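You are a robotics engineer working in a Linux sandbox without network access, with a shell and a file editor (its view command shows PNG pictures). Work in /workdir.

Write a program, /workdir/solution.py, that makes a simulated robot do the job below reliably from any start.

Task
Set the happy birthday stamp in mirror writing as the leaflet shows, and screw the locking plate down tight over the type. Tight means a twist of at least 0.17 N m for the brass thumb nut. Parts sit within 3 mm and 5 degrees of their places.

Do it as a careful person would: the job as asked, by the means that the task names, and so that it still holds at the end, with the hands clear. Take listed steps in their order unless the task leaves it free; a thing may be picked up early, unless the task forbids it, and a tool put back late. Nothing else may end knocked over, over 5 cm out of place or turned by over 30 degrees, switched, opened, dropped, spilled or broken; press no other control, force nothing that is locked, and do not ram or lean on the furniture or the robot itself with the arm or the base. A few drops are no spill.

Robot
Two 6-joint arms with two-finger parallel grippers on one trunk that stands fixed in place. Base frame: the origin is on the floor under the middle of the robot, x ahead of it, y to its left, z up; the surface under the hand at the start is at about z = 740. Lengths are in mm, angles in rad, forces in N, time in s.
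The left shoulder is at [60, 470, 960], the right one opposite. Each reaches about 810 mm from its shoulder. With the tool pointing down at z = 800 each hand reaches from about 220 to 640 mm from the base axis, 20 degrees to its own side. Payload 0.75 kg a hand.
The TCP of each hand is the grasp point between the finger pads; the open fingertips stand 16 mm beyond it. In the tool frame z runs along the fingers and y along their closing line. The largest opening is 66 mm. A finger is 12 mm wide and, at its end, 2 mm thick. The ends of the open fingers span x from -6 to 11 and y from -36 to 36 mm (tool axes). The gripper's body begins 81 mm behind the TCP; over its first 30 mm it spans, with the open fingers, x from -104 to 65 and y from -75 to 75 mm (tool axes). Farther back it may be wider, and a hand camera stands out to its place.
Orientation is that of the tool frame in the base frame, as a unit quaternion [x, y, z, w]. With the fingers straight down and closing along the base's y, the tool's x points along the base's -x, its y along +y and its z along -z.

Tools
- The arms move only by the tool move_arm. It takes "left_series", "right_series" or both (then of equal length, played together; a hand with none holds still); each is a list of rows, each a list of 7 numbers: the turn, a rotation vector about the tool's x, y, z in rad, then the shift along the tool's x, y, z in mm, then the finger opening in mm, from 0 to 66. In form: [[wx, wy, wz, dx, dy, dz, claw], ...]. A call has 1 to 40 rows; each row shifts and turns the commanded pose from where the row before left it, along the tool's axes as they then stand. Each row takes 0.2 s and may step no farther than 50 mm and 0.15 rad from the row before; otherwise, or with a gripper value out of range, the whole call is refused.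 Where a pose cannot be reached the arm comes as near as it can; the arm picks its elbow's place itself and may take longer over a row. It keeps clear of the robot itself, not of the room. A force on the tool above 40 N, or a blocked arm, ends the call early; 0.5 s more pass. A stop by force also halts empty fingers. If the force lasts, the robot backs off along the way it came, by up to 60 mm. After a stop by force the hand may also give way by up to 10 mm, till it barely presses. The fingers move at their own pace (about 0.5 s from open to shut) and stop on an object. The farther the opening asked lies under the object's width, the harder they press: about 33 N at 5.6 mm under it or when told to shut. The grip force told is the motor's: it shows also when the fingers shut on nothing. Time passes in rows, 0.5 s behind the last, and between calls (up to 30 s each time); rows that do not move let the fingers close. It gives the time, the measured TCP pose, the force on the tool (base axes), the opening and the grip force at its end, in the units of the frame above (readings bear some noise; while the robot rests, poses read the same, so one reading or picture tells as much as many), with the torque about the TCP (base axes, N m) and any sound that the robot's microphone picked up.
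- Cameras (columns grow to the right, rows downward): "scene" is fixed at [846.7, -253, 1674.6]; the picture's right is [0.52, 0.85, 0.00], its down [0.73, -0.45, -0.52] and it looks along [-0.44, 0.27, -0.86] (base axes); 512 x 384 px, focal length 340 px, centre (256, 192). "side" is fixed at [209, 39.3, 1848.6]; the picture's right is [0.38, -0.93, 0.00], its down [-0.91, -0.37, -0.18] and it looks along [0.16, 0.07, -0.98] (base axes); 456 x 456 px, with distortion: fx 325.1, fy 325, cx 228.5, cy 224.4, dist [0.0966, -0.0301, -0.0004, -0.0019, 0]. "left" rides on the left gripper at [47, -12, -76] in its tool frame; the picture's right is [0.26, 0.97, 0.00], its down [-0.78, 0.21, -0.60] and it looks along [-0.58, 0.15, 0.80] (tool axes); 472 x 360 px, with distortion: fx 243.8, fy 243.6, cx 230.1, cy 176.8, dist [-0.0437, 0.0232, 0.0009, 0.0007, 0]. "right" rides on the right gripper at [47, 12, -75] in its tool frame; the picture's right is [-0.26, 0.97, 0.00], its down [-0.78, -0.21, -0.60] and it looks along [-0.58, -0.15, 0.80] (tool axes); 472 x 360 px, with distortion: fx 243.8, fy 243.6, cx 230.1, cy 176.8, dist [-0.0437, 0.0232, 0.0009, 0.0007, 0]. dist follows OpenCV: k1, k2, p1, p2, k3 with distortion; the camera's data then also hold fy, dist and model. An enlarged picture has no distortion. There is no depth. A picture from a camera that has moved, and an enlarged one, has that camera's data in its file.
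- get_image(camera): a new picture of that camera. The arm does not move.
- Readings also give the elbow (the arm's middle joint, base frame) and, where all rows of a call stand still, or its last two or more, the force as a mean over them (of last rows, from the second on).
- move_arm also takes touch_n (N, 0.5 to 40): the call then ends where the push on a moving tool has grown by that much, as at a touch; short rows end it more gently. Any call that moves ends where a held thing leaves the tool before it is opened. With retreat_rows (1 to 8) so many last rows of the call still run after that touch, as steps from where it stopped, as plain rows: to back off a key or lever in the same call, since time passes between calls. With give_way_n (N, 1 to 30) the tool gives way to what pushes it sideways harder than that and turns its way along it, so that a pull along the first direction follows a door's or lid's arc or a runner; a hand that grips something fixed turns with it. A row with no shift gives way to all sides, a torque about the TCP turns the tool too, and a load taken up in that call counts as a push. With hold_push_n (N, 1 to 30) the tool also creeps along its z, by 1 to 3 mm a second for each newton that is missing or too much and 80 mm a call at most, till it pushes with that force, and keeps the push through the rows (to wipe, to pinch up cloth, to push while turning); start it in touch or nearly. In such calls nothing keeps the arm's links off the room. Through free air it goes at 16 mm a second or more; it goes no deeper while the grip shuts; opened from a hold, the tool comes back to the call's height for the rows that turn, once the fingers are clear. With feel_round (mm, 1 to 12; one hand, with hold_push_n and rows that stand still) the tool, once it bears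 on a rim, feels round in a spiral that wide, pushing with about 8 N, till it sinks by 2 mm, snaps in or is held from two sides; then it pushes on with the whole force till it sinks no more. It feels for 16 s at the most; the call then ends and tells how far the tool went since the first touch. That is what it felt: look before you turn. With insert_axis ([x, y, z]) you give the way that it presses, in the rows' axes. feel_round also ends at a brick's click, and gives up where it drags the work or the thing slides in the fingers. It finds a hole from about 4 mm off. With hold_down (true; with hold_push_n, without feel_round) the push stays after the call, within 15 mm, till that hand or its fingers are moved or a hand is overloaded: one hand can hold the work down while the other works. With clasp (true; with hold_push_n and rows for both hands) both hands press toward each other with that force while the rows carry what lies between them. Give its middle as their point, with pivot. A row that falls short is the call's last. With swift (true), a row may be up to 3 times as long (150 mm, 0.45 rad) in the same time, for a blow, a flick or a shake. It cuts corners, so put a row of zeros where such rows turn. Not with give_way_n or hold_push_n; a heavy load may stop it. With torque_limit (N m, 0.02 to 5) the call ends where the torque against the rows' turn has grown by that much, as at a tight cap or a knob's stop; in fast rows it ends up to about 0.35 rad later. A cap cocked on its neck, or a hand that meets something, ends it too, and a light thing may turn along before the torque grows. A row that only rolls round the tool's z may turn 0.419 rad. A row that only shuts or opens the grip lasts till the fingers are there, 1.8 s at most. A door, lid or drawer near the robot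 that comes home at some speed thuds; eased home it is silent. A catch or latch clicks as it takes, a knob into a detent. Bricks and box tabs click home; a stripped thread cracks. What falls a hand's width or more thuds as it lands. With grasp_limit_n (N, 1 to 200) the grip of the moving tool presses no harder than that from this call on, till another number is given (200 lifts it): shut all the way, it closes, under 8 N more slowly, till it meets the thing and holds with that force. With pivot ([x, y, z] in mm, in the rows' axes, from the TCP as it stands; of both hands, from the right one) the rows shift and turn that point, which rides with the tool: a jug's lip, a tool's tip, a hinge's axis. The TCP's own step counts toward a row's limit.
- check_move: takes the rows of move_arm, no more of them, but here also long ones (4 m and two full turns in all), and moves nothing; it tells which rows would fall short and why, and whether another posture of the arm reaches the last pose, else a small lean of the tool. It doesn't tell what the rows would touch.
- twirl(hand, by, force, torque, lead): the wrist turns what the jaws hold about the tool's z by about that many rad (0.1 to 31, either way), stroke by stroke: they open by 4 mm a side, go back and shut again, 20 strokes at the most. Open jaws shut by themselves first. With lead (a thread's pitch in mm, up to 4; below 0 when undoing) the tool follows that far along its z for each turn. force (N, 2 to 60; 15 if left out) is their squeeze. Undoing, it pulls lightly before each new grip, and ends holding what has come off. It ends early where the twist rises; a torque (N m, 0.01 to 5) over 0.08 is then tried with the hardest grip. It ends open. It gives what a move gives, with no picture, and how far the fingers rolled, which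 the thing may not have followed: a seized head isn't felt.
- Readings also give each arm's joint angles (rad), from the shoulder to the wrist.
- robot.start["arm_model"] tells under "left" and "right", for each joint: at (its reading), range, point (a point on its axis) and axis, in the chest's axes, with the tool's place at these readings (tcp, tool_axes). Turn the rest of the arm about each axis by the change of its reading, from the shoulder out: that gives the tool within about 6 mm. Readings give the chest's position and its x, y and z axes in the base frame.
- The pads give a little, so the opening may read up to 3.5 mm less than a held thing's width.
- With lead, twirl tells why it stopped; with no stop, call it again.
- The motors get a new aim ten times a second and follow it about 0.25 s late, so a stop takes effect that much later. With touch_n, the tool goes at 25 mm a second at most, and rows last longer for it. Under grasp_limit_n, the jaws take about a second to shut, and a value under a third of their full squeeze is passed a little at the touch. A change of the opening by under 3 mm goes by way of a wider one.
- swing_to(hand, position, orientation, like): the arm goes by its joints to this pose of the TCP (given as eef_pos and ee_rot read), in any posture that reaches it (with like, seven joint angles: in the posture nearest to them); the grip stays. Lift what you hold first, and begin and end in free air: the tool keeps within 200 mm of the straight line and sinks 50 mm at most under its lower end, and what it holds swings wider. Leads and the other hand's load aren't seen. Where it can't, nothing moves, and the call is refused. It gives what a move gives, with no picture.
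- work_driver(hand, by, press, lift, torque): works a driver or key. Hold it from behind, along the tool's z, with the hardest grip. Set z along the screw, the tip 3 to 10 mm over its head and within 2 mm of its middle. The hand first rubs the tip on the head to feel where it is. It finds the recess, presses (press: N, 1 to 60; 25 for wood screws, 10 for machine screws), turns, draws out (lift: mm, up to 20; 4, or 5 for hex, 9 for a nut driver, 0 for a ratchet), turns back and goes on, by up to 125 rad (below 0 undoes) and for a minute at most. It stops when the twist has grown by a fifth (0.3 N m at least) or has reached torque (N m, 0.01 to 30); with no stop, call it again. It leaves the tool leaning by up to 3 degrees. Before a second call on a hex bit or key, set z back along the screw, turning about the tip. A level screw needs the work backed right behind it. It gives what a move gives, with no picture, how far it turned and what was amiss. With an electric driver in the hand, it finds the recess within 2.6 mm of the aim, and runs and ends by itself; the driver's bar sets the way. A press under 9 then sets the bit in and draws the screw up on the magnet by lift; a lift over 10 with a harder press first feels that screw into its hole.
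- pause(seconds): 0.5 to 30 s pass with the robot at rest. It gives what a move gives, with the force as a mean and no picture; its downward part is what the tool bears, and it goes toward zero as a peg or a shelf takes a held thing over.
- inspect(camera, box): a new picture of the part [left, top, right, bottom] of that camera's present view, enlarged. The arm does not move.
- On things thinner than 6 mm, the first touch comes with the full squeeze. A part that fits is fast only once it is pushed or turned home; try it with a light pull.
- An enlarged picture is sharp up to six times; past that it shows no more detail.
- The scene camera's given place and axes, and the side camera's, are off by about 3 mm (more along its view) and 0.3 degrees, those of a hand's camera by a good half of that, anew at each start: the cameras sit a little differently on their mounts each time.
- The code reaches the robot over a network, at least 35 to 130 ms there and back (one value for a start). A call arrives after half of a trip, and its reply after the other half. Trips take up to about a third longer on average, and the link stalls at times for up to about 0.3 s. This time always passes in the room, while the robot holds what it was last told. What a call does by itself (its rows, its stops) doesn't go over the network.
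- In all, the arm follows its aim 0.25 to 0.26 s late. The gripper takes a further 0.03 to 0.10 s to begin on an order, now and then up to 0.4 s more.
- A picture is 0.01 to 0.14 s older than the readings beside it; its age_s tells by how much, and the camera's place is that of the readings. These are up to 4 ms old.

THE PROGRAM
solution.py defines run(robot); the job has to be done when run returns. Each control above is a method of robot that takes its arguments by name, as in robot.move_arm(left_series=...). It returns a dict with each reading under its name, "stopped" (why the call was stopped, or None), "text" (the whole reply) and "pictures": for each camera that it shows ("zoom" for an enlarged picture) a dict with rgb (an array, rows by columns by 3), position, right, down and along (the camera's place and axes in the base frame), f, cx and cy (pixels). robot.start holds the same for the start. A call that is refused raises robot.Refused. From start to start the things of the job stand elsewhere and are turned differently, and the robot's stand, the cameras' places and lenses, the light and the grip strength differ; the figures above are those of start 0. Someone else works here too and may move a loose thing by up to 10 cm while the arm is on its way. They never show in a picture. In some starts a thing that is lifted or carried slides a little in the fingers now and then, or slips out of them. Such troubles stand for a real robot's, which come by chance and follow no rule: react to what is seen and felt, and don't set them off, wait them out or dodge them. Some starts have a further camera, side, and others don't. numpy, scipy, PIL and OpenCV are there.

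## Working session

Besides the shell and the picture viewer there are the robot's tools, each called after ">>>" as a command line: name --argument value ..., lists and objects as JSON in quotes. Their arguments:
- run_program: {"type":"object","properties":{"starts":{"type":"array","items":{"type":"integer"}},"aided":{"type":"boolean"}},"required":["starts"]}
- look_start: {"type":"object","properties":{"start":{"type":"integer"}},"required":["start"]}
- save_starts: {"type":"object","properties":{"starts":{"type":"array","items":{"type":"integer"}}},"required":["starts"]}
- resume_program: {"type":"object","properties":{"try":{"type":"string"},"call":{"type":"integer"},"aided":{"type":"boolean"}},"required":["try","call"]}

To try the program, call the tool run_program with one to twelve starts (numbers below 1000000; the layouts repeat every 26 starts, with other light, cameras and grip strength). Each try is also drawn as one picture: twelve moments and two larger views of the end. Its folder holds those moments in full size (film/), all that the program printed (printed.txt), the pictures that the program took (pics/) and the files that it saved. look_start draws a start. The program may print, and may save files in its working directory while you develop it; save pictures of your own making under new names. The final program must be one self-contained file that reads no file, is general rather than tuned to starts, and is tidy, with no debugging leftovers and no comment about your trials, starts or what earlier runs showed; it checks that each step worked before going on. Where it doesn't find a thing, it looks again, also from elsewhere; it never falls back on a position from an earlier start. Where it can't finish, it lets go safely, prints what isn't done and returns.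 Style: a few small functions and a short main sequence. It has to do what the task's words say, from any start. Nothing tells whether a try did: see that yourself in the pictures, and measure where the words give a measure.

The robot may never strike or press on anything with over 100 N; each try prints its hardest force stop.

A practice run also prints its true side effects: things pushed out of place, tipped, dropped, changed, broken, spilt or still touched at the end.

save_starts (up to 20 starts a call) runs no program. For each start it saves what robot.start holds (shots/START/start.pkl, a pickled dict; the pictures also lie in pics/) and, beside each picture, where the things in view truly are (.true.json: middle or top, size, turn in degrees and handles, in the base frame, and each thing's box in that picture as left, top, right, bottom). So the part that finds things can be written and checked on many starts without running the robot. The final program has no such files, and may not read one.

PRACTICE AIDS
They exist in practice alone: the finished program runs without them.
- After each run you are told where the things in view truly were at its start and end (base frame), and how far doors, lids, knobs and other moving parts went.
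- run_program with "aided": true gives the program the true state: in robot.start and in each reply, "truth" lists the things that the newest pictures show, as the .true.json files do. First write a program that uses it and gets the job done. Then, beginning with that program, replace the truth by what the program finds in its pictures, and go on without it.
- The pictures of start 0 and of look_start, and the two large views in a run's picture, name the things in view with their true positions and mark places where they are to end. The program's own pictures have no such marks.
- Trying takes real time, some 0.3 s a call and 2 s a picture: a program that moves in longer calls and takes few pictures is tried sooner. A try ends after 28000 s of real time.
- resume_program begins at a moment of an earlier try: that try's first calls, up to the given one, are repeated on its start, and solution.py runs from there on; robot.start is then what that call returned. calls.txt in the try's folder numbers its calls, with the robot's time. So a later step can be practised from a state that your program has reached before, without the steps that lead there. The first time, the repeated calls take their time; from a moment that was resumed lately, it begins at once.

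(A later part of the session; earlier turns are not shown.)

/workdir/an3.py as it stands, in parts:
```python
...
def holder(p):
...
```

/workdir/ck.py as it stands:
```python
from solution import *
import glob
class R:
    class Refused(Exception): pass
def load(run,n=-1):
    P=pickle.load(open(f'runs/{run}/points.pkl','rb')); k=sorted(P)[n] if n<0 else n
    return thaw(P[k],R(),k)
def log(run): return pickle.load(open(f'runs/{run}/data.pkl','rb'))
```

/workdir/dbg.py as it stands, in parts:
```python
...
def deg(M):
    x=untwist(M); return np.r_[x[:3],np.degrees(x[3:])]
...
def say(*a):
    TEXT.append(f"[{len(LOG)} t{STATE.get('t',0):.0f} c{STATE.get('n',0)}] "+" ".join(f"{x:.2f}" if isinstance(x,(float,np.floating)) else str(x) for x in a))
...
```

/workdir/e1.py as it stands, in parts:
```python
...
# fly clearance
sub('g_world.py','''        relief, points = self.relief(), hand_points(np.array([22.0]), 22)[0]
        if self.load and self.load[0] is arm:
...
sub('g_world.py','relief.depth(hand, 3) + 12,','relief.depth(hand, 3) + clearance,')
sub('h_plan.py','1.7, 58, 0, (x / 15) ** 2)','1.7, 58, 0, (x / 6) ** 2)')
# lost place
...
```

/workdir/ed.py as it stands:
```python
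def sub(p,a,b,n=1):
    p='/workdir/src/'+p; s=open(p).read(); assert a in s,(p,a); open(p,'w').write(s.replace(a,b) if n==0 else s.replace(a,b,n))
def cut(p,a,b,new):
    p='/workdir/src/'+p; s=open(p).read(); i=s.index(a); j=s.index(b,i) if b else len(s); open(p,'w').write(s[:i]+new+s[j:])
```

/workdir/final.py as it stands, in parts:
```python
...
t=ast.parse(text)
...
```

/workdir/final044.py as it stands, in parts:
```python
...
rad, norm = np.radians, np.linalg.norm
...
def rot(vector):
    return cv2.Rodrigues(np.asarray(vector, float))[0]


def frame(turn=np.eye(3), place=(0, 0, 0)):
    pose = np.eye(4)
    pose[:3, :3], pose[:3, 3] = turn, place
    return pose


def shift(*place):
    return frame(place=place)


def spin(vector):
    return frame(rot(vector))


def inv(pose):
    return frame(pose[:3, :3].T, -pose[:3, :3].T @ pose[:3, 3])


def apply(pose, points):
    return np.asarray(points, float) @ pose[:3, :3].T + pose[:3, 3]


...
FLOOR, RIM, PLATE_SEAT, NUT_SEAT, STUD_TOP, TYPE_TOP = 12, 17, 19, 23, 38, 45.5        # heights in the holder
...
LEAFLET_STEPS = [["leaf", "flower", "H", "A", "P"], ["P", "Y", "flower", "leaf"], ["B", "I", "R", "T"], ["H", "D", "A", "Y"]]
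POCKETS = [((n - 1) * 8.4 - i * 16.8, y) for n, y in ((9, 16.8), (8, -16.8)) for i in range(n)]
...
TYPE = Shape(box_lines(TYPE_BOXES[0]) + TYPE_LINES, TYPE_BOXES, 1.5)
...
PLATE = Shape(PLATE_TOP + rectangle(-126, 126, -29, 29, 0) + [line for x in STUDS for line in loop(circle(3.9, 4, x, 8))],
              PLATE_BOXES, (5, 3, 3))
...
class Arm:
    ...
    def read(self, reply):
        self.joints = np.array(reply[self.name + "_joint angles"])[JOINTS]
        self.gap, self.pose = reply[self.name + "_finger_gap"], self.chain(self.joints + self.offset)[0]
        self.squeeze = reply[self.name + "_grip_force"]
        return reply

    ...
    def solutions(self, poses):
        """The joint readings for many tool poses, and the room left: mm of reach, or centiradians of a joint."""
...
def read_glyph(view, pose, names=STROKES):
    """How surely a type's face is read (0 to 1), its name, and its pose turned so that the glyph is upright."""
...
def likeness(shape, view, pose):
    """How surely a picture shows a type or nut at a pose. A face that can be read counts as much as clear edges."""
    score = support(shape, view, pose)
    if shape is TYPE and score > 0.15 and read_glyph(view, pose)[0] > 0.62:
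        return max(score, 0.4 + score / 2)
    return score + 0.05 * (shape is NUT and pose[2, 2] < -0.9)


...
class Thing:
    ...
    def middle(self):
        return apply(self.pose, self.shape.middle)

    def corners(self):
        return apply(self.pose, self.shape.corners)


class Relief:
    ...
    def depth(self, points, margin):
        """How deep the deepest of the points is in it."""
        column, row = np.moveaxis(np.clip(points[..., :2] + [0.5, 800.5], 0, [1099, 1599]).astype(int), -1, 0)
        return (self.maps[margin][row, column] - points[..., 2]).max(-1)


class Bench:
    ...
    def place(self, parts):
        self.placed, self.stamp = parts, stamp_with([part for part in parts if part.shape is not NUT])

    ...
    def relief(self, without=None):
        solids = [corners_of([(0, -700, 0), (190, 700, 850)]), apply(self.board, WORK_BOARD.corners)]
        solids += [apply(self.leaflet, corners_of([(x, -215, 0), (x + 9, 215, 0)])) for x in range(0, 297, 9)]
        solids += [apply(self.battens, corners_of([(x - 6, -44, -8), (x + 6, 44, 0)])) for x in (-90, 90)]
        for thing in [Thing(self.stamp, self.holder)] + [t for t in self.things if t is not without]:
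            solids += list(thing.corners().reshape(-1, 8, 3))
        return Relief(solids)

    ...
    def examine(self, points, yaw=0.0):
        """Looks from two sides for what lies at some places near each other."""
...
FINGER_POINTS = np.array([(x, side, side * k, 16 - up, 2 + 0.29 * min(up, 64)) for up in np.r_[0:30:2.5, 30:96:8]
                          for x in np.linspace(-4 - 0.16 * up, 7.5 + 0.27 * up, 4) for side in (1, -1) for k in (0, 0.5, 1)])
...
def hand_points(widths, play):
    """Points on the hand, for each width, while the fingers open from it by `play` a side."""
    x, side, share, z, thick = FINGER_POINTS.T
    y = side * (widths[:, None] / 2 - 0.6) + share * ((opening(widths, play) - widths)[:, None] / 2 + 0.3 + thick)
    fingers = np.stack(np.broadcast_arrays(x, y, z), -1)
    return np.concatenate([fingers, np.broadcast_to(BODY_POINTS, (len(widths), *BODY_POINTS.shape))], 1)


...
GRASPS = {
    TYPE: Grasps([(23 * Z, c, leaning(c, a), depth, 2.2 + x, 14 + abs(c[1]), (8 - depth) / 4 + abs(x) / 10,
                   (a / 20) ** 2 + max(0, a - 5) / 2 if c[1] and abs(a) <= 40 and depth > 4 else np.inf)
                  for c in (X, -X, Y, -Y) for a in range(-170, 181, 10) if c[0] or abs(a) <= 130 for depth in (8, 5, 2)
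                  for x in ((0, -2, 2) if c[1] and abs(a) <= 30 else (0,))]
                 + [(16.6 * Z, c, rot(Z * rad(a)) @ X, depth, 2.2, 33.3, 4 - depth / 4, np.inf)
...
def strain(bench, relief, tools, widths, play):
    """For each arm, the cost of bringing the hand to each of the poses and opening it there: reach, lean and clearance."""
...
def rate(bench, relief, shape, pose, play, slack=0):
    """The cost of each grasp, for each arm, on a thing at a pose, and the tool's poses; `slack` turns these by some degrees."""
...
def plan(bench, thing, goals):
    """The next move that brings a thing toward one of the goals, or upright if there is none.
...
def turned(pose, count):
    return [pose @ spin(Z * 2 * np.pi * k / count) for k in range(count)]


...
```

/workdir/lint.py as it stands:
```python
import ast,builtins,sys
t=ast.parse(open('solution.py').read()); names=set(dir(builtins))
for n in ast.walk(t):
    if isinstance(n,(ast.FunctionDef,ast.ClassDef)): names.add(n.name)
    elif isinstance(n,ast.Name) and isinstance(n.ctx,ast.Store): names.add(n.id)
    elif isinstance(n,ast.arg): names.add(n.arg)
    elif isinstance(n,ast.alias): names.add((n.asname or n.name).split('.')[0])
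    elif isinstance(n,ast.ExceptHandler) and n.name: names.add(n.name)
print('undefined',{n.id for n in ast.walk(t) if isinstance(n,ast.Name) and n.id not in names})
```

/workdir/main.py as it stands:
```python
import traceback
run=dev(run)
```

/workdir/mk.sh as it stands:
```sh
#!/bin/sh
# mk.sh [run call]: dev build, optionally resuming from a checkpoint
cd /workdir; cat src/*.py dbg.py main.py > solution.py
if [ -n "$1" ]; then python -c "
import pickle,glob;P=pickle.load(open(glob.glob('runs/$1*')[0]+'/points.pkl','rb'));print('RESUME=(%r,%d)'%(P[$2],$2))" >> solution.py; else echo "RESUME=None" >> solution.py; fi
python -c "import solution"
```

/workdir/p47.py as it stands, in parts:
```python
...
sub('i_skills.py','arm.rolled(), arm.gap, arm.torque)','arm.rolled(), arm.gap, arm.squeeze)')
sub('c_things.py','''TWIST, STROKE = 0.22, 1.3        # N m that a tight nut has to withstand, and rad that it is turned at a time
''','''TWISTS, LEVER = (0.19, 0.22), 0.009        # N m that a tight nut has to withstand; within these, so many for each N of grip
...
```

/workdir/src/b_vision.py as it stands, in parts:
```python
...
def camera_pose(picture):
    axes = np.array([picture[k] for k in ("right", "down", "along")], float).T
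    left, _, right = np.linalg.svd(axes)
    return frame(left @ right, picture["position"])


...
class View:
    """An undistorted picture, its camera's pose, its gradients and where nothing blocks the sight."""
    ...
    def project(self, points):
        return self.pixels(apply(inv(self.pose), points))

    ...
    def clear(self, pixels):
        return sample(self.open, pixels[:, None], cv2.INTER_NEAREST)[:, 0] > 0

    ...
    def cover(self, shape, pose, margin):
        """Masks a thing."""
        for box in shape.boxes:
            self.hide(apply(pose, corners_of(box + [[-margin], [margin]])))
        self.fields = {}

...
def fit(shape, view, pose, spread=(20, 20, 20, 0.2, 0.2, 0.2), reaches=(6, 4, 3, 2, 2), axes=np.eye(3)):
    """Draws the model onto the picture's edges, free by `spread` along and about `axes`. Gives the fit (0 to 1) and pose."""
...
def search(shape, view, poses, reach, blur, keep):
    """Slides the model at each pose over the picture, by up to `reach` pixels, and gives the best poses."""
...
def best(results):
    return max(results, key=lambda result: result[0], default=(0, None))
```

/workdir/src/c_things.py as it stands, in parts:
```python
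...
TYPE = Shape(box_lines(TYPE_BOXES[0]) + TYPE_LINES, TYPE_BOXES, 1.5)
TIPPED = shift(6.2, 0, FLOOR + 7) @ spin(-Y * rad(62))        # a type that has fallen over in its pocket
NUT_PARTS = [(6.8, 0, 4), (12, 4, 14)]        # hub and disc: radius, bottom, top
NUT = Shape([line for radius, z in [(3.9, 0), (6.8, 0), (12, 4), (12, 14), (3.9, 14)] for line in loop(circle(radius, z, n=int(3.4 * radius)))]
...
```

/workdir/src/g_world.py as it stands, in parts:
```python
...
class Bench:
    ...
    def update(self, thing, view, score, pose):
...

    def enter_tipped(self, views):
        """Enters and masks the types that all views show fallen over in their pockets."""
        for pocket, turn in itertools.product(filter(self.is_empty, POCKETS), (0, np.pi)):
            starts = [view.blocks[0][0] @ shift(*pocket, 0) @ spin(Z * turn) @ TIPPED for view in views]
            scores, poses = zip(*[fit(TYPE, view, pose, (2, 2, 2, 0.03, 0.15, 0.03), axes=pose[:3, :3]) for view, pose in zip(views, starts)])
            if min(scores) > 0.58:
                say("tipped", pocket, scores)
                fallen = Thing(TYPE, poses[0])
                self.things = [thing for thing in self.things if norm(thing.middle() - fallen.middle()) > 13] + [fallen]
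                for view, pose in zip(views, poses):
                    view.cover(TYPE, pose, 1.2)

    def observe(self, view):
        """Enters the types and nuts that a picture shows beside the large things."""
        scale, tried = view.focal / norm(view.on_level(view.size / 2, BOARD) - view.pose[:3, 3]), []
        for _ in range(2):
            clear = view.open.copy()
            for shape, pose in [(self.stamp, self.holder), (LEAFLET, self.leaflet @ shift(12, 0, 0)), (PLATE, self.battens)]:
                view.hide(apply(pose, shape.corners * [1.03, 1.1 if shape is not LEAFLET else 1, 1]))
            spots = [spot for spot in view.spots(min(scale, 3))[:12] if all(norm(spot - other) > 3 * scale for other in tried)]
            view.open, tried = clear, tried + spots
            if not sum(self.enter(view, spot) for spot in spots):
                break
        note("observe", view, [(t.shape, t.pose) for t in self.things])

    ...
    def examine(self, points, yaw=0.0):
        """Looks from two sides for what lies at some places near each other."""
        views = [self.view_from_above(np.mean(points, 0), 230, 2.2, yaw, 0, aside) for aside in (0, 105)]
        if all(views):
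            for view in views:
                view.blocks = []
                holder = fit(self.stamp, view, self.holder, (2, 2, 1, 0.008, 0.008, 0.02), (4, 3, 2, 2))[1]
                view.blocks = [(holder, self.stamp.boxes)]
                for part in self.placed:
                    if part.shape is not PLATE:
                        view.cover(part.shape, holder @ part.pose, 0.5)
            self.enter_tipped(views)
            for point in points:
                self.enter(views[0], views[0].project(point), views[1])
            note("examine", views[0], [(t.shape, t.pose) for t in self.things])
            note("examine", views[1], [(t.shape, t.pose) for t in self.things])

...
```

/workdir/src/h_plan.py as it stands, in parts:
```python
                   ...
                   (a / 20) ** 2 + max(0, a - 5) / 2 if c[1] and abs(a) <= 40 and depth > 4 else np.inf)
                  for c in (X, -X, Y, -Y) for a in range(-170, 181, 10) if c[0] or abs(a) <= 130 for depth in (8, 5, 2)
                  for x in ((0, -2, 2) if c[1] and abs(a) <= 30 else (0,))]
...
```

View /workdir/runs/044_start134/film.png

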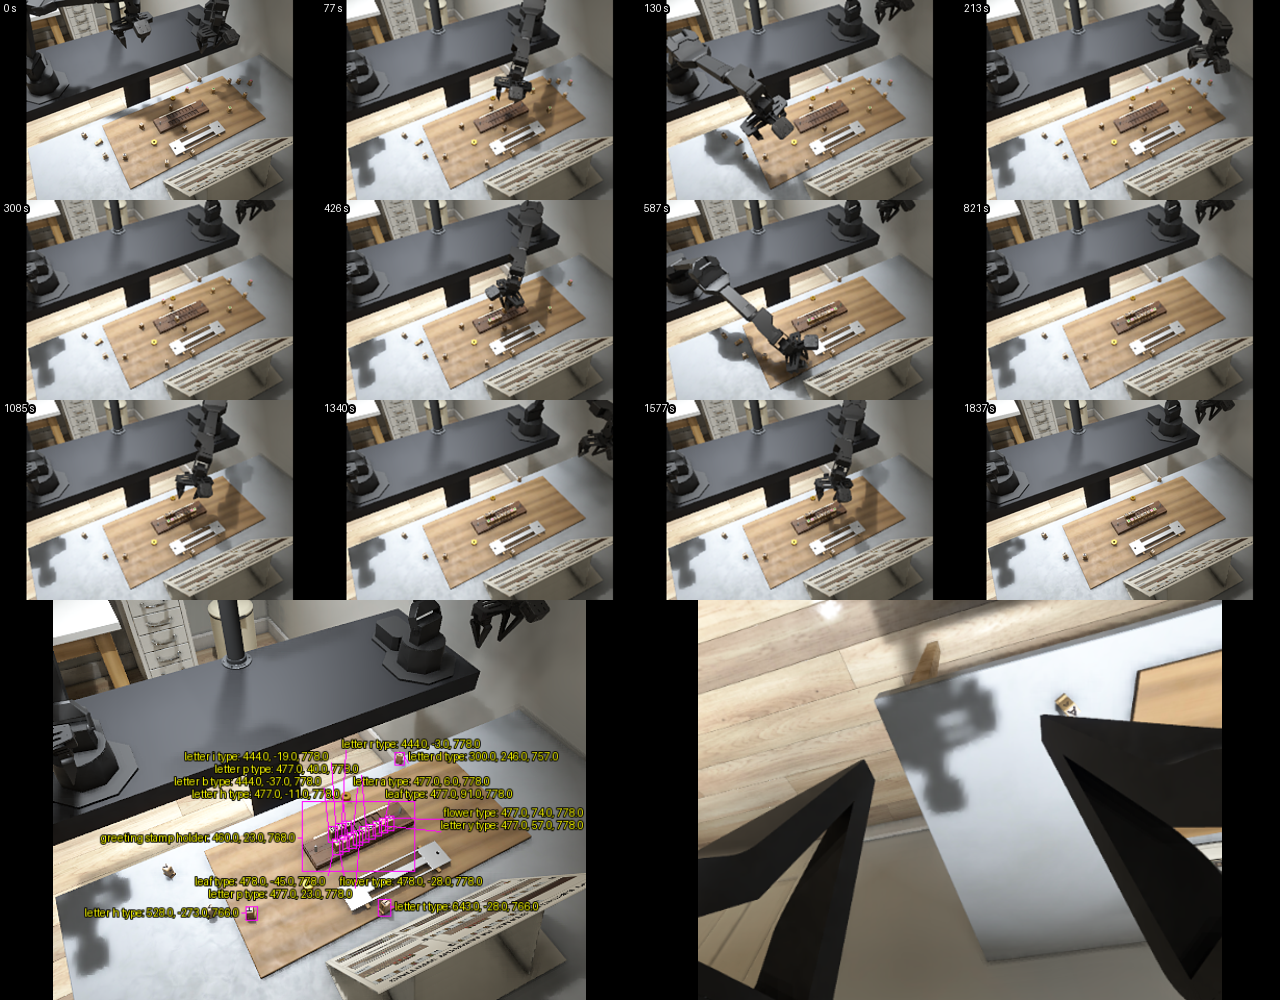

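```bash
cd /workdir; ./mk.sh; cat > t1.py <<'E'
from ck import *
import time
P=pickle.load(open('runs/040_start30/points.pkl','rb')); k=max(n for n in P if n<=343)
b=load('040_start30',k); T=[t for t in b.things if t.name=='T'][0]
print(deg(T.pose),T.middle(),deg(b.battens),deg(b.leaflet),deg(b.holder),[a.shoulder for a in b.arms],[a.offset for a in b.arms])
print([deg(t.pose) for t in b.things if t.shape is PLATE])
goal=[b.holder@shift(*POCKETS[12],FLOOR)]; p0=T.pose.copy(); pl=[t for t in b.things if t.shape is PLATE][0]; q0=pl.pose.copy(); bt=b.battens.copy(); o0=b.arms[0].offset.copy(); l0=b.leaflet.copy()
def go(tag):
    cost,arm,tool,k,dest,final=plan(b,T,goal)
    cr=strain(b,b.relief(T),tool[None],GRASPS[TYPE].widths[[k]],10).min()
    print(tag,round(cost,1),round(cr,1),arm.name,k,'tilt',np.degrees(np.arccos(-tool[2,2])).round(),'roll',np.degrees(np.arcsin(tool[2,1])).round(),'room',arm.solutions(tool[None])[1])
go('base')
for d in (-8,-4,4,8):
    T.pose=shift(d,0,0)@p0; go(f'T x{d}')
T.pose=p0
for d in (-4,4):
    pl.pose=shift(0,0,d)@q0; go(f'plate z{d}')
pl.pose=q0
for d in (-0.08,-0.04,0.04,0.08):
    b.arms[0].offset=o0+np.eye(6)[2]*d; go(f'elbow {d}')
b.arms[0].offset=o0
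for d in (-20,-10):
    b.leaflet=shift(d,0,0)@l0; go(f'leaflet {d}')
E
python t1.py; python - <<'E'
import json,glob
for f in sorted(glob.glob('/workdir/runs/044_start134/pics/*.json'))[-8:]: print(f,open(f).read()[:300].replace('\n',''))
E
```

```text
[ 651.02  -30.53  747.81    0.51    0.06 -171.27] [650.93 -30.55 763.61] [601.72  24.9  757.     0.     0.    89.89] [700.43  14.96 751.34  -1.86 -58.79  -2.78] [464.24  31.82 748.6    0.     0.   -89.54] [array([  60., -470.,  960.]), array([ 60., 470., 960.])] [array([-0.03,  0.  ,  0.  ,  0.06, -0.03, -0.03]), array([-0.03,  0.  , -0.  ,  0.07, -0.02,  0.01])]
[array([601.72,  24.9 , 757.  ,   0.  ,   0.  ,  89.89])]
base 36.4 12.1 right 365 tilt 50.0 roll 0.0 room [3.97]
T x-8 30.8 13.6 right 365 tilt 50.0 roll 0.0 room [3.32]
T x-4 35.8 14.8 right 363 tilt 50.0 roll 0.0 room [2.77]
T x4 39.6 15.7 right 365 tilt 50.0 roll 0.0 room [2.41]
T x8 inf inf right 0 tilt 170.0 roll -0.0 room [-223.33]
plate z-4 36.4 12.1 right 365 tilt 50.0 roll 0.0 room [3.97]
plate z4 36.4 12.1 right 365 tilt 50.0 roll 0.0 room [3.97]
elbow -0.08 36.4 12.1 right 365 tilt 50.0 roll 0.0 room [3.97]
elbow -0.04 36.4 12.1 right 365 tilt 50.0 roll 0.0 room [3.97]
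elbow 0.04 36.4 12.1 right 365 tilt 50.0 roll 0.0 room [3.97]
elbow 0.08 36.4 12.1 right 365 tilt 50.0 roll 0.0 room [3.97]
leaflet -20 36.4 12.1 right 365 tilt 50.0 roll 0.0 room [3.97]
leaflet -10 36.4 12.1 right 365 tilt 50.0 roll 0.0 room [3.97]
/workdir/runs/044_start134/pics/680_zoom.json {"position": [425.7, 55.3, 961.2], "right": [0.0569, 0.9904, -0.1264], "down": [0.8283, 0.0239, 0.5597], "along": [0.5574, -0.1366, -0.819], "f": 354.7, "cx": 235.7, "cy": 263.6, "age_s": 0.024}
/workdir/runs/044_start134/pics/683_zoom.json {"position": [506.0, -126.9, 1011.8], "right": [-0.0875, 0.9538, 0.2874], "down": [0.6307, -0.1703, 0.7571], "along": [0.771, 0.2475, -0.5867], "f": 565.1, "cx": 237.7, "cy": 419.4, "age_s": 0.048}
/workdir/runs/044_start134/pics/687_zoom.json {"position": [425.8, 57.2, 960.5], "right": [0.0529, 0.9912, -0.1217], "down": [0.8272, 0.0248, 0.5614], "along": [0.5595, -0.1305, -0.8185], "f": 354.7, "cx": 239.5, "cy": 263.6, "age_s": 0.02}
/workdir/runs/044_start134/pics/690_zoom.json {"position": [507.6, -127.8, 1010.8], "right": [-0.0851, 0.953, 0.2907], "down": [0.631, -0.1742, 0.756], "along": [0.7711, 0.2478, -0.5865], "f": 565.1, "cx": 234.2, "cy": 419.4, "age_s": 0.034}
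/workdir/runs/044_start134/pics/693_zoom.json {"position": [415.7, 67.8, 955.6], "right": [0.0738, 0.9804, -0.1829], "down": [0.8003, 0.0513, 0.5975], "along": [0.5951, -0.1905, -0.7807], "f": 354.7, "cx": 238.8, "cy": 263.6, "age_s": 0.041}
/workdir/runs/044_start134/pics/696_zoom.json {"position": [506.0, -128.7, 1011.5], "right": [-0.089, 0.9541, 0.2859], "down": [0.63, -0.1684, 0.7581], "along": [0.7715, 0.2476, -0.5861], "f": 565.1, "cx": 235.4, "cy": 419.4, "age_s": 0.031}
/workdir/runs/044_start134/pics/699_zoom.json {"position": [426.5, 58.2, 961.0], "right": [0.0519, 0.9912, -0.1215], "down": [0.8286, 0.0252, 0.5594], "along": [0.5576, -0.1297, -0.82], "f": 354.7, "cx": 244.0, "cy": 263.6, "age_s": 0.016}
/workdir/runs/044_start134/pics/702_zoom.json {"position": [507.1, -128.5, 1011.2], "right": [-0.0898, 0.9539, 0.2865], "down": [0.6305, -0.1682, 0.7577], "along": [0.7709, 0.2487, -0.5863], "f": 565.1, "cx": 237.7, "cy": 419.4, "age_s": 0.027}
```

>>> save_starts --starts '[134,140]'

```text
shots/134: start.pkl, pics/000_scene.true.json, pics/000_right.true.json, pics/000_left.true.json, pics/000_side.true.json
shots/140: start.pkl, pics/000_scene.true.json, pics/000_right.true.json, pics/000_left.true.json, pics/000_side.true.json
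```

```bash
cd /workdir; python - <<'E'
import json,glob,cv2,numpy as np
F=sorted(glob.glob('runs/044_start140/pics/*zoom.json'))
calls=[l.split() for l in open('runs/044_start140/calls.txt') if 'inspect' in l]
print(len(F),len(calls))
tiles=[]
for i,f in enumerate(F):
    d=json.load(open(f)); R=np.array([d['right'],d['down'],d['along']]); p=R@(np.array([472,39,785])-d['position'])
    u=np.array([d['cx'],d['cy']])+d['f']*p[:2]/p[2]
    if 128<i<215: print(i,f[-13:-10],calls[i][1],np.round(d['position']),round(d['f']),u.round(), end=' | ' if i%2 else '\n')
E
```

```text
328 328
129 378 705.3 [305.  82. 854.] 475 [181. 238.] | 130 380 709.6 [ 422. -138.  875.] 284 [208. 208.]
131 382 712.4 [ 422. -132.  844.] 379 [193. 302.] | 132 384 716.9 [ 423. -130.  834.] 379 [196. 318.]
133 387 720.5 [ 423. -156.  874.] 284 [216. 215.] | 134 389 727.9 [357. -74. 888.] 355 [ 13861. -24186.]
135 393 732.8 [360. -76. 888.] 475 [-16388.  34677.] | 136 396 735.0 [446. -25. 908.] 284 [ 281. -430.]
137 398 737.6 [445. -26. 874.] 379 [  375. -1127.] | 138 400 742.1 [445. -25. 863.] 379 [  461. -1554.]
139 403 746.0 [445. -26. 899.] 284 [ 311. -511.] | 140 406 755.1 [590. 201. 880.] 355 [ 41. 850.]
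141 410 760.3 [602. 212. 875.] 476 [-11. 953.] | 142 412 766.0 [422.  74. 895.] 284 [372.  46.]
143 414 768.8 [425.  75. 858.] 379 [443. 129.] | 144 416 773.3 [426.  72. 851.] 379 [453. 128.]
145 420 776.8 [426.  88. 890.] 284 [346.  88.] | 146 422 786.0 [516. 344. 882.] 355 [ 6047. -1445.]
147 426 791.0 [513. 348. 878.] 476 [15322. -4239.] | 148 428 799.3 [428.  82. 907.] 284 [321.  98.]
149 430 802.3 [428.  80. 871.] 379 [381. 166.] | 150 432 806.9 [427.  78. 860.] 379 [400. 188.]
151 435 811.8 [428.  86. 899.] 284 [324. 122.] | 152 438 815.9 [411. 181. 890.] 355 [-47. 259.]
153 443 821.6 [419. 179. 890.] 476 [-150.  225.] | 154 445 825.1 [424.  94. 906.] 284 [314. 133.]
155 447 828.3 [425.  95. 872.] 379 [361. 216.] | 156 449 833.0 [427.  95. 863.] 379 [359. 231.]
157 452 836.5 [426. 102. 898.] 284 [307. 158.] | 158 455 845.9 [ 342. -150.  904.] 355 [824. 483.]
159 460 851.8 [ 326. -152.  896.] 475 [1025.  644.] | 160 462 856.2 [445.  72. 914.] 284 [332. 175.]
161 465 859.2 [444.  70. 880.] 379 [399. 233.] | 162 467 863.7 [445.  69. 870.] 379 [411. 241.]
163 470 868.5 [446.  53. 906.] 284 [331. 135.] | 164 473 878.8 [423.  67. 966.] 355 [244. 157.]
165 478 892.2 [430. -70. 961.] 355 [411. 150.] | 166 481 903.0 [411.  78. 962.] 355 [248. 162.]
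167 485 913.4 [419. -48. 956.] 355 [340. 154.] | 168 488 923.5 [ 430.   87. 1002.] 518 [210. 184.]
169 490 925.3 [ 455.  161. 1007.] 518 [215. 188.] | 170 492 930.9 [ 418.  100. 1056.] 565 [204. 206.]
171 494 935.8 [ 429.   87. 1004.] 518 [178. 223.] | 172 496 937.7 [ 456.  162. 1005.] 517 [183. 228.]
173 500 975.5 [ 424. -103.  994.] 518 [523. 212.] | 174 502 977.4 [ 454. -181.  995.] 518 [569. 223.]
175 505 1014.9 [ 412.  125. 1058.] 565 [151. 214.] | 176 507 1019.8 [ 487.  149. 1040.] 565 [ 105. -118.]
177 510 1027.3 [ 349.   70. 1067.] 565 [165. 438.] | 178 513 1043.1 [ 428. -128. 1055.] 565 [534. 189.]
179 515 1051.1 [ 484. -166. 1028.] 565 [ 648. -131.] | 180 517 1065.6 [ 346.  -94. 1055.] 565 [498. 435.]
181 520 1081.5 [ 513. -134.  971.] 518 [ 726. -278.] | 182 522 1083.4 [ 523. -219.  975.] 518 [ 847. -267.]
183 525 1121.4 [502. 126. 970.] 518 [ 105. -284.] | 184 527 1123.3 [524. 200. 987.] 518 [  18. -252.]
185 530 1155.2 [ 467.  236. 1067.] 565 [-200.  211.] | 186 532 1157.1 [ 516.  268. 1058.] 565 [-296. -102.]
187 534 1165.0 [ 347.  235. 1069.] 565 [-134.  447.] | 188 536 1172.5 [543. 174. 998.] 565 [ -178. -1066.]
189 539 1184.0 [ 540. -188.  990.] 565 [1160. -983.] | 190 541 1189.8 [ 468. -257. 1059.] 565 [943. 187.]
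191 544 1207.7 [ 564.  287. 1029.] 565 [-757. -841.] | 192 548 1220.5 [ 516. -285. 1050.] 565 [1095. -145.]
193 550 1230.3 [ 348. -260. 1059.] 565 [820. 442.] | 194 553 1248.2 [ 466.  399. 1070.] 565 [-541.  214.]
195 555 1250.1 [ 532.  407. 1065.] 565 [-717.  -96.] | 196 557 1257.8 [ 347.  399. 1070.] 565 [-428.  448.]
197 560 1270.9 [ 565. -302. 1021.] 565 [1866. -950.] | 198 564 1283.7 [ 577.  415. 1040.] 565 [-1581.  -901.]
199 567 1292.6 [ 469. -424. 1061.] 565 [1346.  193.] | 200 569 1304.2 [ 538. -427. 1057.] 565 [1652. -162.]
201 571 1316.9 [ 349. -425. 1061.] 565 [1155.  454.] | 202 573 1328.3 [ 583. -431. 1035.] 565 [ 3295. -1212.]
203 576 1342.8 [ 510.  130. 1068.] 565 [222. -94.] | 204 578 1350.3 [ 563.  171. 1054.] 565 [ 533. -302.]
205 581 1358.4 [ 391.  130. 1067.] 565 [-42.  35.] | 206 584 1371.0 [ 437. -102. 1045.] 565 [367. 310.]
207 586 1377.5 [ 495. -135. 1005.] 565 [645. 285.] | 208 588 1379.8 [ 359.  -72. 1056.] 565 [160. 374.]
209 591 1392.3 [ 509.  294. 1069.] 565 [  -4. -750.] | 210 593 1394.2 [ 578.  312. 1063.] 565 [  383. -1125.]
211 595 1399.4 [ 388.  293. 1068.] 565 [-335. -524.] | 212 597 1407.6 [ 615.  197. 1027.] 565 [ 1265. -1008.]
213 600 1418.5 [ 573. -142.  978.] 565 [1216.  308.] | 214 602 1423.5 [ 470. -222. 1055.] 565 [443. 561.]
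```

```bash
cd /workdir; mkdir -p v; cat > crop.py <<'E'
import sys,json,cv2,numpy as np
run=sys.argv[1]; pt=np.array(eval(sys.argv[2])); T=[]
for n in sys.argv[3:]:
    d=json.load(open(f'runs/{run}/pics/{n}_zoom.json')); R=np.array([d['right'],d['down'],d['along']]); p=R@(pt-d['position'])
    u=np.array([d['cx'],d['cy']])+d['f']*p[:2]/p[2]; im=cv2.imread(f'runs/{run}/pics/{n}_zoom.png')
    c=cv2.resize(cv2.getRectSubPix(im,(200,160),tuple(map(float,u))),None,fx=2,fy=2,interpolation=cv2.INTER_CUBIC); cv2.putText(c,n,(4,18),0,.6,(0,255,0),2); T.append(c)
while len(T)%3: T.append(0*T[0])
cv2.imwrite('v/a.png',np.vstack([np.hstack(T[i:i+3]) for i in range(0,len(T),3)]))
E
python crop.py 044_start140 472,39,785 445 452 462 467 470 473 481 488 490
```

```text
(no output)
```

View /workdir/v/a.png

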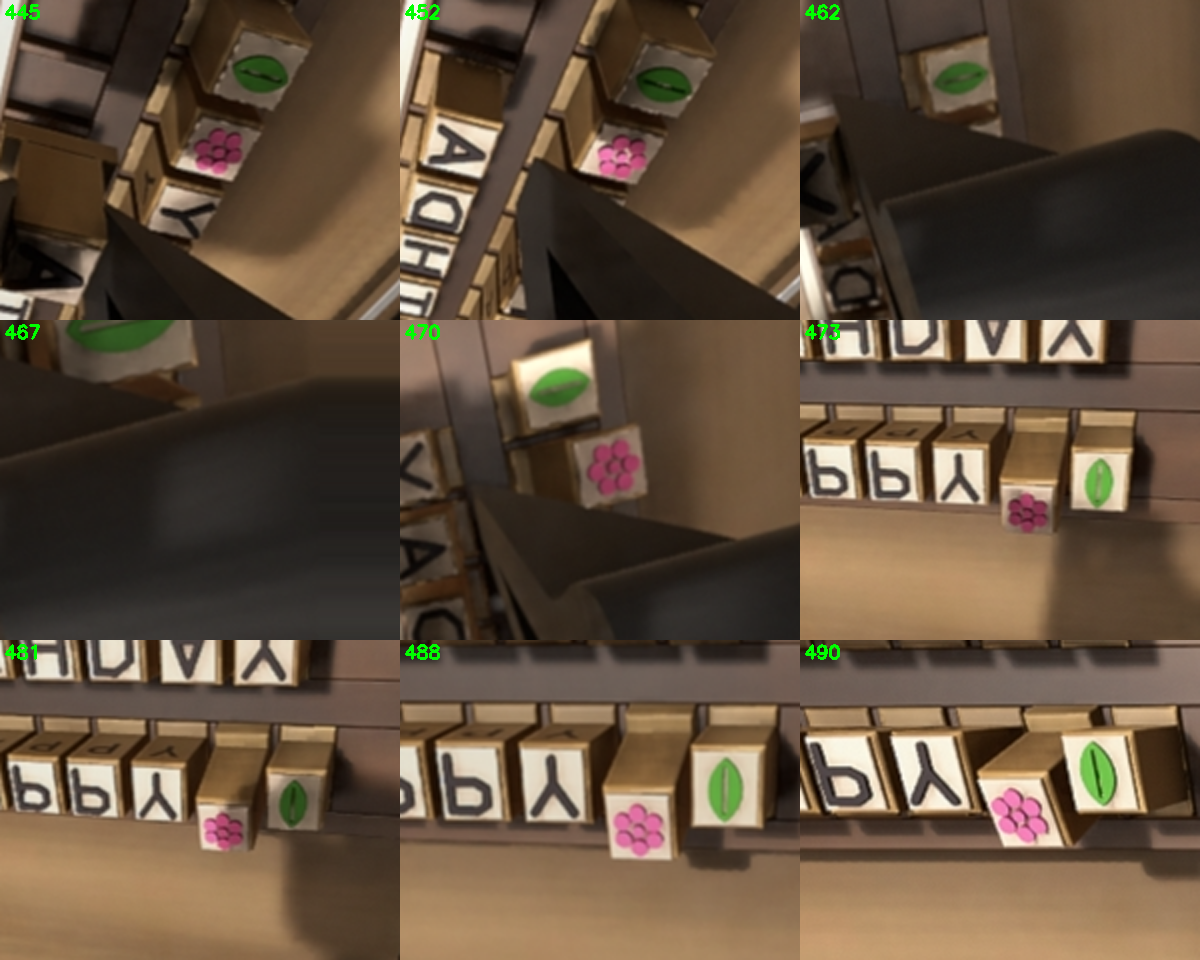

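```bash
cd /workdir; ls -d runs/*_start14 runs/*_start40 runs/*_start66 2>/dev/null; cat > t2.py <<'E'
from ck import *
import json,time,solution
def pic(run,n):
    d=json.load(open(f'runs/{run}/pics/{n}_zoom.json')); d['rgb']=cv2.imread(f'runs/{run}/pics/{n}_zoom.png')[...,::-1].copy(); return View(d,camera_pose(d))
def bench140():
    b=load(sorted(glob.glob('runs/*_start14'))[-1][5:],0); b.things=[t for t in b.things if t.shape is not TYPE]
    b.holder=shift(453,-12,749)@spin(Z*rad(-90))
    names=sum(LEAFLET_STEPS,[]); b.place([Thing(TYPE,shift(*p,FLOOR),n) for i,(n,p) in enumerate(zip(names,POCKETS)) if i!=7]); return b
def view140(b,n):
    v=pic('044_start140',n); sight=b.holder[:3,3]-v.pose[:3,3]
    poses=[shift(*sight*k)@b.holder@spin(Z*y) for k in(-.06,-.03,0,.03,.06) for y in rad(np.arange(-10,10.1,1.25))]
    s,h=best(fit(b.stamp,v,p@shift(x,0,0)) for p in search(b.stamp,v,poses,80,3,6) for x in(0,-16.8,16.8)); v.pose=b.holder@inv(h)@v.pose; v.blocks=[(b.holder,b.stamp.boxes)]; print(n,round(s,2),deg(inv(b.holder)@h)); return v
if __name__=='__main__':
  for pair in ((488,490),(494,496)):
    b=bench140(); V=[view140(b,n) for n in pair]; it=iter(V); b.view_from_above=lambda *a:next(it)
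    t=time.time(); b.examine([apply(b.holder,(*POCKETS[7],FLOOR+16))]); print(time.time()-t,TEXT[-3:],[(t.name,deg(inv(b.holder@shift(*POCKETS[7],FLOOR))@t.pose)) for t in b.things if t.shape is TYPE])
    for v in V:
        px=v.project(apply(b.holder,(*POCKETS[7],FLOOR+16))); print('clear',v.clear(px[None]))
        for tilt in (0*X,13*X,-13*X,20*Y,-20*Y):
            turn=rot(rad(tilt)); p=b.holder@shift(*POCKETS[7],FLOOR)@frame(turn,-Z*(TYPE.corners@turn[2]).min())
            s,q=fit(TYPE,v,p,(2,2,2,.1,.1,.03),axes=p[:3,:3]); print('  ',tilt,round(s,2),deg(inv(b.holder@shift(*POCKETS[7],FLOOR))@q),read_glyph(v,q)[:2],round(likeness(TYPE,v,q),2))
E
python t2.py
```

```text
runs/032_start14
runs/035_start14
runs/036_start14
runs/037_start14
runs/038_start14
runs/039_start14Traceback (most recent call last):
  File "/workdir/t2.py", line 15, in <module>
    b=bench140(); V=[view140(b,n) for n in pair]; it=iter(V); b.view_from_above=lambda *a:next(it)
  File "/workdir/t2.py", line 6, in bench140
    b=load(sorted(glob.glob('runs/*_start14'))[-1][5:],0); b.things=[t for t in b.things if t.shape is not TYPE]
  File "/workdir/ck.py", line 7, in load
    return thaw(P[k],R(),k)
                ~^^^
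KeyError: 0
```

```bash
cd /workdir; sed -i 's/\[5:\],0)/[5:],-6)/' t2.py; python t2.py
```

```text
488 0.64 [-11.26  -3.14   1.4   -1.42   1.04  -0.21]
490 0.63 [-10.43  -4.55   1.06  -1.85   0.93  -0.1 ]
3.662715196609497 ['[0 t0 c419]   witness 0.34 T27 0.19 N90 0.13 T99 0.15 N90 0.15 T0 [473.  35. 759.]'] []
clear [ True]
   [0. 0. 0.] 0.31 [ 0.47 -1.14 -0.   -2.2  -0.5  -0.04] (0, None) 0.13
   [13.  0.  0.] 0.42 [ 0.74  0.12  3.01 13.77 -4.54 -0.32] (0, None) 0.18
   [-13.  -0.  -0.] 0.74 [ -0.35  -1.01   2.47 -14.94   0.26   0.09] (np.float32(0.89603883), 'flower') 0.66
   [ 0. 20.  0.] 0.25 [ 0.13 -0.98  2.43 -1.98 18.84  0.34] (0, None) 0.11
   [ -0. -20.  -0.] 0.21 [  1.23  -0.83   2.78   1.22 -24.29  -0.03] (0, None) 0.13
clear [ True]
   [0. 0. 0.] 0.26 [-0.89 -0.45 -0.44 -0.72 -0.14  0.1 ] (0, None) 0.06
   [13.  0.  0.] 0.36 [-0.91 -0.05  2.02 10.02 -2.13 -0.34] (0, None) 0.05
   [-13.  -0.  -0.] 0.74 [ -0.27  -0.7    2.87 -14.3   -0.29   0.2 ] (0, None) 0.38
   [ 0. 20.  0.] 0.44 [-1.2   1.12  1.39  2.11 17.99  0.33] (0, None) 0.08
   [ -0. -20.  -0.] 0.25 [  0.46  -0.36   2.53   1.15 -19.54   0.49] (0, None) 0.07
494 0.64 [-11.28  -2.75   2.18  -1.15   0.95  -0.21]
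496 0.63 [-10.32  -3.76   1.24  -1.78   1.06  -0.11]
3.4059157371520996 ['[0 t0 c419]   witness 0.34 T27 0.19 N90 0.13 T99 0.15 N90 0.15 T0 [473.  35. 759.]', '[2 t0 c419]   witness 0.36 T23 0.35 T27 0.18 T1 0.16 T98 0.08 N88 [473.  35. 759.]'] []
clear [ True]
   [0. 0. 0.] 0.36 [ 0.44 -0.83 -0.1   0.59 -0.44 -0.17] (0, None) 0.11
   [13.  0.  0.] 0.37 [ 0.5   0.09  3.1  13.38 -3.71 -0.12] (0, None) 0.16
   [-13.  -0.  -0.] 0.74 [ -0.26  -0.68   2.12 -14.5    0.24   0.  ] (np.float32(0.90583277), 'flower') 0.66
   [ 0. 20.  0.] 0.29 [ 0.51 -0.07  2.84 -2.05 20.57 -0.81] (0, None) 0.19
   [ -0. -20.  -0.] 0.27 [  1.14  -0.02   3.44   4.87 -24.03   0.62] (0, None) 0.16
clear [ True]
   [0. 0. 0.] 0.31 [-0.81 -0.49 -0.46 -0.98 -0.81  0.08] (0, None) 0.06
   [13.  0.  0.] 0.23 [-0.92 -0.03  2.08 10.46 -2.05 -0.25] (0, None) 0.05
   [-13.  -0.  -0.] 0.74 [ -0.36  -0.82   2.86 -14.62  -0.06   0.33] (0, None) 0.38
   [ 0. 20.  0.] 0.46 [-1.78 -0.7   1.66 -2.65 17.14  0.35] (0, None) 0.08
   [ -0. -20.  -0.] 0.3 [  0.48  -0.44   2.52   0.56 -19.52   0.27] (0, None) 0.07
```

```bash
cd /workdir; cat > p48.py <<'E'
from ed import *
sub('c_things.py','''TIPPED = shift(6.2, 0, FLOOR + 7) @ spin(-Y * rad(62))        # a type that has fallen over in its pocket
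''','''ASKEW = [spin(Z * turn) @ shift(x, y, FLOOR + z) @ spin(rad(tilt)) for turn in (0, np.pi)        # in a pocket: fallen over, or caught on the rim
         for x, y, z, tilt in ((6.2, 0, 7, -62 * Y), (0, 0, 2.4, 20 * Y), (0, 0.8, 2.6, 14 * X))]
''')
cut('g_world.py','    def enter_tipped','    def observe','''    def enter_askew(self, views):
        """Enters and masks the types that all views show askew in their pockets."""
        def fitted(place):
            starts = [view.blocks[0][0] @ place for view in views]
            fits = [fit(TYPE, view, pose, (2, 2, 2, 0.08, 0.15, 0.03), axes=pose[:3, :3]) for view, pose in zip(views, starts)]
            return min(score for score, _ in fits), [pose for _, pose in fits]

        for pocket in filter(self.is_empty, POCKETS):
            score, poses = best(fitted(shift(*pocket, 0) @ pose) for pose in ASKEW)
            if score > 0.58:
                say("askew", pocket, score, deg(inv(views[0].blocks[0][0]) @ poses[0]))
                found = Thing(TYPE, poses[0])
                self.update(found, views[0], score, poses[0])
                self.things = [thing for thing in self.things if norm(thing.middle() - found.middle()) > 13] + [found]
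                for view, pose in zip(views, poses):
                    view.cover(TYPE, pose, 1.2)

''')
sub('g_world.py','self.enter_tipped(views)','self.enter_askew(views)')
sub('h_plan.py','for a in range(-170, 181, 10) if c[0]','for a in (*range(-170, 181, 10), 55, -55) if c[0]')
E
python p48.py; ./mk.sh; python lint.py; cat > t3.py <<'E'
from t2 import *
for pair in ((488,490),(494,496)):
    b=bench140(); V=[view140(b,n) for n in pair]; it=iter(V); b.view_from_above=lambda *a:next(it); TEXT.clear()
    t=time.time(); b.examine([apply(b.holder,(*POCKETS[7],FLOOR+16))]); print(time.time()-t,TEXT[-3:],[(t.name,deg(inv(b.holder@shift(*POCKETS[7],FLOOR))@t.pose)) for t in b.things if t.shape is TYPE])
    T=[t for t in b.things if t.shape is TYPE][0]
    cost,arm,tool,k,dest,final=plan(b,T,[b.holder@g for g in turned(shift(*POCKETS[7],FLOOR),2)])
    print(cost,strain(b,b.relief(T),tool[None],GRASPS[TYPE].widths[[k]],10).min(),arm.name,final,deg(inv(T.pose)@tool),np.degrees(np.arccos(-tool[2,2])))
E
python t3.py; python t1.py | head -7
```

```text
undefined set()
488 0.64 [-11.26  -3.14   1.4   -1.42   1.04  -0.21]
490 0.63 [-10.43  -4.55   1.06  -1.85   0.93  -0.1 ]
0.4520094394683838 ['[0 t0 c419] askew (-50.400000000000006, 16.8) 0.74 [ -50.79   15.76   14.61   -0.37  -23.39 -178.37]'] [('flower', array([  -0.38,   -1.04,    2.64,   -0.42,  -23.36, -178.37]))]
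21.077578453776802 68.3398312555054 left False [   7.41    0.     31.43    0.   -150.      0.  ] 32.93880955048675
494 0.64 [-11.28  -2.75   2.18  -1.15   0.95  -0.21]
496 0.63 [-10.32  -3.76   1.24  -1.78   1.06  -0.11]
0.39946651458740234 ['[2 t0 c419] askew (-50.400000000000006, 16.8) 0.73 [ -50.81   15.79   14.41   -0.7   -23.66 -178.38]'] [('flower', array([  -0.41,   -1.01,    2.4 ,   -0.71,  -23.68, -178.38]))]
21.180267944205063 74.57577342837035 left False [   7.41    0.     31.43   -0.   -150.      0.  ] 32.86173711415077
[ 651.02  -30.53  747.81    0.51    0.06 -171.27] [650.93 -30.55 763.61] [601.72  24.9  757.     0.     0.    89.89] [700.43  14.96 751.34  -1.86 -58.79  -2.78] [464.24  31.82 748.6    0.     0.   -89.54] [array([  60., -470.,  960.]), array([ 60., 470., 960.])] [array([-0.03,  0.  ,  0.  ,  0.06, -0.03, -0.03]), array([-0.03,  0.  , -0.  ,  0.07, -0.02,  0.01])]
[array([601.72,  24.9 , 757.  ,   0.  ,   0.  ,  89.89])]
base 35.5 16.5 right 485 tilt 55.0 roll 0.0 room [2.34]
T x-8 29.1 10.1 right 485 tilt 55.0 roll 0.0 room [5.13]
T x-4 32.2 13.2 right 485 tilt 55.0 roll 0.0 room [3.77]
T x4 39.6 15.7 right 383 tilt 50.0 roll 0.0 room [2.41]
T x8 inf inf right 0 tilt 170.0 roll -0.0 room [-223.33]
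```

```bash
cd /workdir; cat > t4.py <<'E'
from ck import *
P=pickle.load(open('runs/040_start30/points.pkl','rb')); k=max(n for n in P if n<=343)
b=load('040_start30',k); T=[t for t in b.things if t.name=='T'][0]; G=GRASPS[TYPE]
rel=b.relief(T); p=shift(8,0,1.2)@T.pose
for slack in (0,12,24,-12,-24,36):
    c,tools=rate(b,rel,TYPE,p,10,slack); a=b.arms[0]; J,room=a.solutions(tools); tilt=np.degrees(np.arccos(-tools[:,2,2]))
    for i in np.argsort(-np.where(tilt<63,room,-999))[:7]:
        pts=hand_points(G.widths[[i]],10)@tools[[i],:3,:3].transpose(0,2,1)+tools[[i],None,:3,3]; body=pts[:,len(FINGER_POINTS):]
        print(slack,i,tilt[i].round(),'room',room[i].round(1),'body',rel.depth(body,2).round(1),'finger',rel.depth(pts[:,:len(FINGER_POINTS)],0).round(1),c[0,i].round(1),J[i])
E
python t4.py
```

```text
0 329 60.0 room -9.6 body [43.5] finger [-13.5] inf [ 0.81  1.29  0.66 -1.26  0.61 -1.64]
0 380 60.0 room -9.8 body [-5.5] finger [-11.9] inf [ 0.81  1.29  0.64 -1.24  0.61  1.48]
0 353 55.0 room -11.3 body [28.3] finger [-15.7] inf [ 0.8   1.31  0.56 -1.01  0.65 -1.88]
0 328 60.0 room -11.5 body [45.] finger [-12.9] inf [ 0.81  1.31  0.62 -1.24  0.61 -1.66]
0 379 60.0 room -11.8 body [-4.] finger [-11.1] inf [ 0.8   1.31  0.6  -1.21  0.61  1.45]
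0 485 55.0 room -12.2 body [-15.1] finger [-14.2] inf [ 0.8   1.31  0.53 -0.98  0.66  1.23]
0 327 60.0 room -13.5 body [46.5] finger [-12.3] inf [ 0.8   1.33  0.58 -1.21  0.61 -1.69]
12 380 60.0 room 0.5 body [5.8] finger [-10.6] inf [ 0.75  1.19  0.86 -1.42  0.34  1.56]
12 329 60.0 room 0.5 body [43.5] finger [-11.8] inf [ 0.75  1.19  0.87 -1.46  0.34 -1.54]
12 353 55.0 room -0.2 body [28.3] finger [-13.5] inf [ 0.74  1.19  0.8  -1.02  0.38 -1.98]
12 485 55.0 room -0.5 body [-7.4] finger [-12.4] inf [ 0.74  1.2   0.78 -0.98  0.39  1.12]
12 379 60.0 room -0.9 body [7.3] finger [-9.8] inf [ 0.75  1.2   0.83 -1.39  0.34  1.52]
12 328 60.0 room -0.9 body [45.] finger [-11.2] inf [ 0.75  1.2   0.84 -1.43  0.34 -1.58]
12 352 55.0 room -1.7 body [30.] finger [-12.9] inf [ 0.74  1.21  0.77 -0.99  0.39 -2.01]
24 326 50.0 room 1.5 body [17.7] finger [-14.] inf [ 0.68  1.18  0.78 -0.27  0.34 -2.86]
24 383 50.0 room 0.9 body [-20.7] finger [-13.2] inf [ 0.68  1.18  0.75 -0.25  0.36  0.26]
24 325 50.0 room -0.0 body [19.6] finger [-13.4] inf [ 0.68  1.19  0.75 -0.26  0.35 -2.88]
24 382 50.0 room -0.7 body [-18.8] finger [-12.3] inf [ 0.68  1.2   0.73 -0.24  0.37  0.25]
24 324 50.0 room -1.7 body [4.5] finger [-12.7] inf [ 0.68  1.21  0.72 -0.25  0.36 -2.89]
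24 381 50.0 room -2.4 body [-16.9] finger [-11.5] inf [ 0.67  1.22  0.7  -0.23  0.38  0.24]
24 483 55.0 room -6.8 body [-7.7] finger [-9.9] inf [ 0.68  1.19  0.81 -0.41  0.21  0.41]
-12 485 55.0 room -19.6 body [-23.1] finger [-15.] inf [ 0.84  1.39  0.38 -1.01  0.91  1.34]
-12 353 55.0 room -20.2 body [28.3] finger [-16.8] inf [ 0.84  1.39  0.38 -1.01  0.91 -1.79]
-12 484 55.0 room -20.4 body [-21.4] finger [-14.2] inf [ 0.84  1.39  0.38 -1.01  0.91  1.34]
-12 352 55.0 room -20.5 body [30.] finger [-15.1] inf [ 0.84  1.4   0.38 -1.01  0.91 -1.79]
-12 351 55.0 room -20.9 body [31.7] finger [-14.4] inf [ 0.84  1.4   0.38 -1.01  0.9  -1.79]
-12 380 60.0 room -22.2 body [-13.4] finger [-11.9] inf [ 0.85  1.41  0.38 -1.14  0.89  1.45]
-12 326 50.0 room -22.4 body [13.1] finger [-17.] inf [ 0.83  1.37  0.38 -0.89  0.94 -1.89]
-24 113 55.0 room -19.5 body [9.8] finger [-11.5] inf [ 0.48  1.39  0.38  0.87  0.89 -1.26]
-24 112 55.0 room -19.7 body [11.5] finger [-9.8] inf [ 0.49  1.39  0.38  0.87  0.89 -1.26]
-24 111 55.0 room -20.0 body [13.3] finger [-8.1] inf [ 0.49  1.39  0.38  0.87  0.88 -1.26]
-24 224 55.0 room -20.1 body [37.4] finger [-13.5] inf [0.48 1.39 0.38 0.87 0.89 1.87]
-24 223 55.0 room -20.3 body [39.1] finger [-11.8] inf [0.48 1.4  0.38 0.87 0.89 1.87]
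-24 222 55.0 room -20.6 body [40.8] finger [-10.] inf [0.49 1.4  0.38 0.87 0.88 1.87]
-24 182 50.0 room -21.4 body [25.4] finger [-15.2] inf [0.49 1.37 0.38 0.75 0.93 1.97]
36 326 50.0 room 0.5 body [0.7] finger [-12.7] inf [0.62 1.19 0.76 0.36 0.38 2.65]
36 383 50.0 room -0.2 body [-20.7] finger [-12.1] inf [ 0.62  1.19  0.73  0.35  0.4  -0.48]
36 483 55.0 room -0.6 body [-7.7] finger [-9.] inf [ 0.61  1.2   0.79  0.63  0.28 -0.76]
36 325 50.0 room -1.1 body [2.6] finger [-12.1] inf [0.62 1.2  0.73 0.36 0.39 2.66]
36 484 55.0 room -1.1 body [-9.4] finger [-9.9] inf [ 0.61  1.18  0.81  0.66  0.27 -0.79]
36 351 55.0 room -1.6 body [16.] finger [-10.1] inf [0.61 1.19 0.81 0.67 0.26 2.34]
36 382 50.0 room -1.9 body [-18.8] finger [-11.3] inf [ 0.62  1.21  0.7   0.34  0.41 -0.47]
```

```bash
cd /workdir; cat > t5.py <<'E'
from ck import *
s=pickle.load(open('shots/134/start.pkl','rb')); print(s['arm_model']['right']['range'], s['chest position'],s['arm_model']['right']['point'][1])
O=[]
for r in sorted(glob.glob('runs/04[013]_*'))+sorted(glob.glob('runs/039_*')):
    b=load(r[5:]); O+=[a.offset for a in b.arms]
O=np.array(O); np.set_printoptions(precision=3); print(O.mean(0),O.std(0),O.min(0),O.max(0))
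E
python t5.py; python - <<'E'
import json
for t in json.load(open('/workdir/shots/134/pics/000_scene.true.json')): 
    if 'letter t' in str(t): print(t)
E
```

```text
[[-3.05433, 3.05433], [-1.81514, 1.22173], [0.0, 0.0], [0.03491, 3.10669], [-3.05433, 3.05433], [-1.8326, 2.19911], [-3.05433, 3.05433]] [0.0, -0.0, 959.9] [60.0, -470.0, 0.0]
[-0.003  0.002  0.001  0.009 -0.005 -0.013] [0.018 0.006 0.007 0.04  0.026 0.038] [-0.04  -0.015 -0.017 -0.075 -0.061 -0.117] [0.038 0.014 0.017 0.086 0.071 0.06 ]
```

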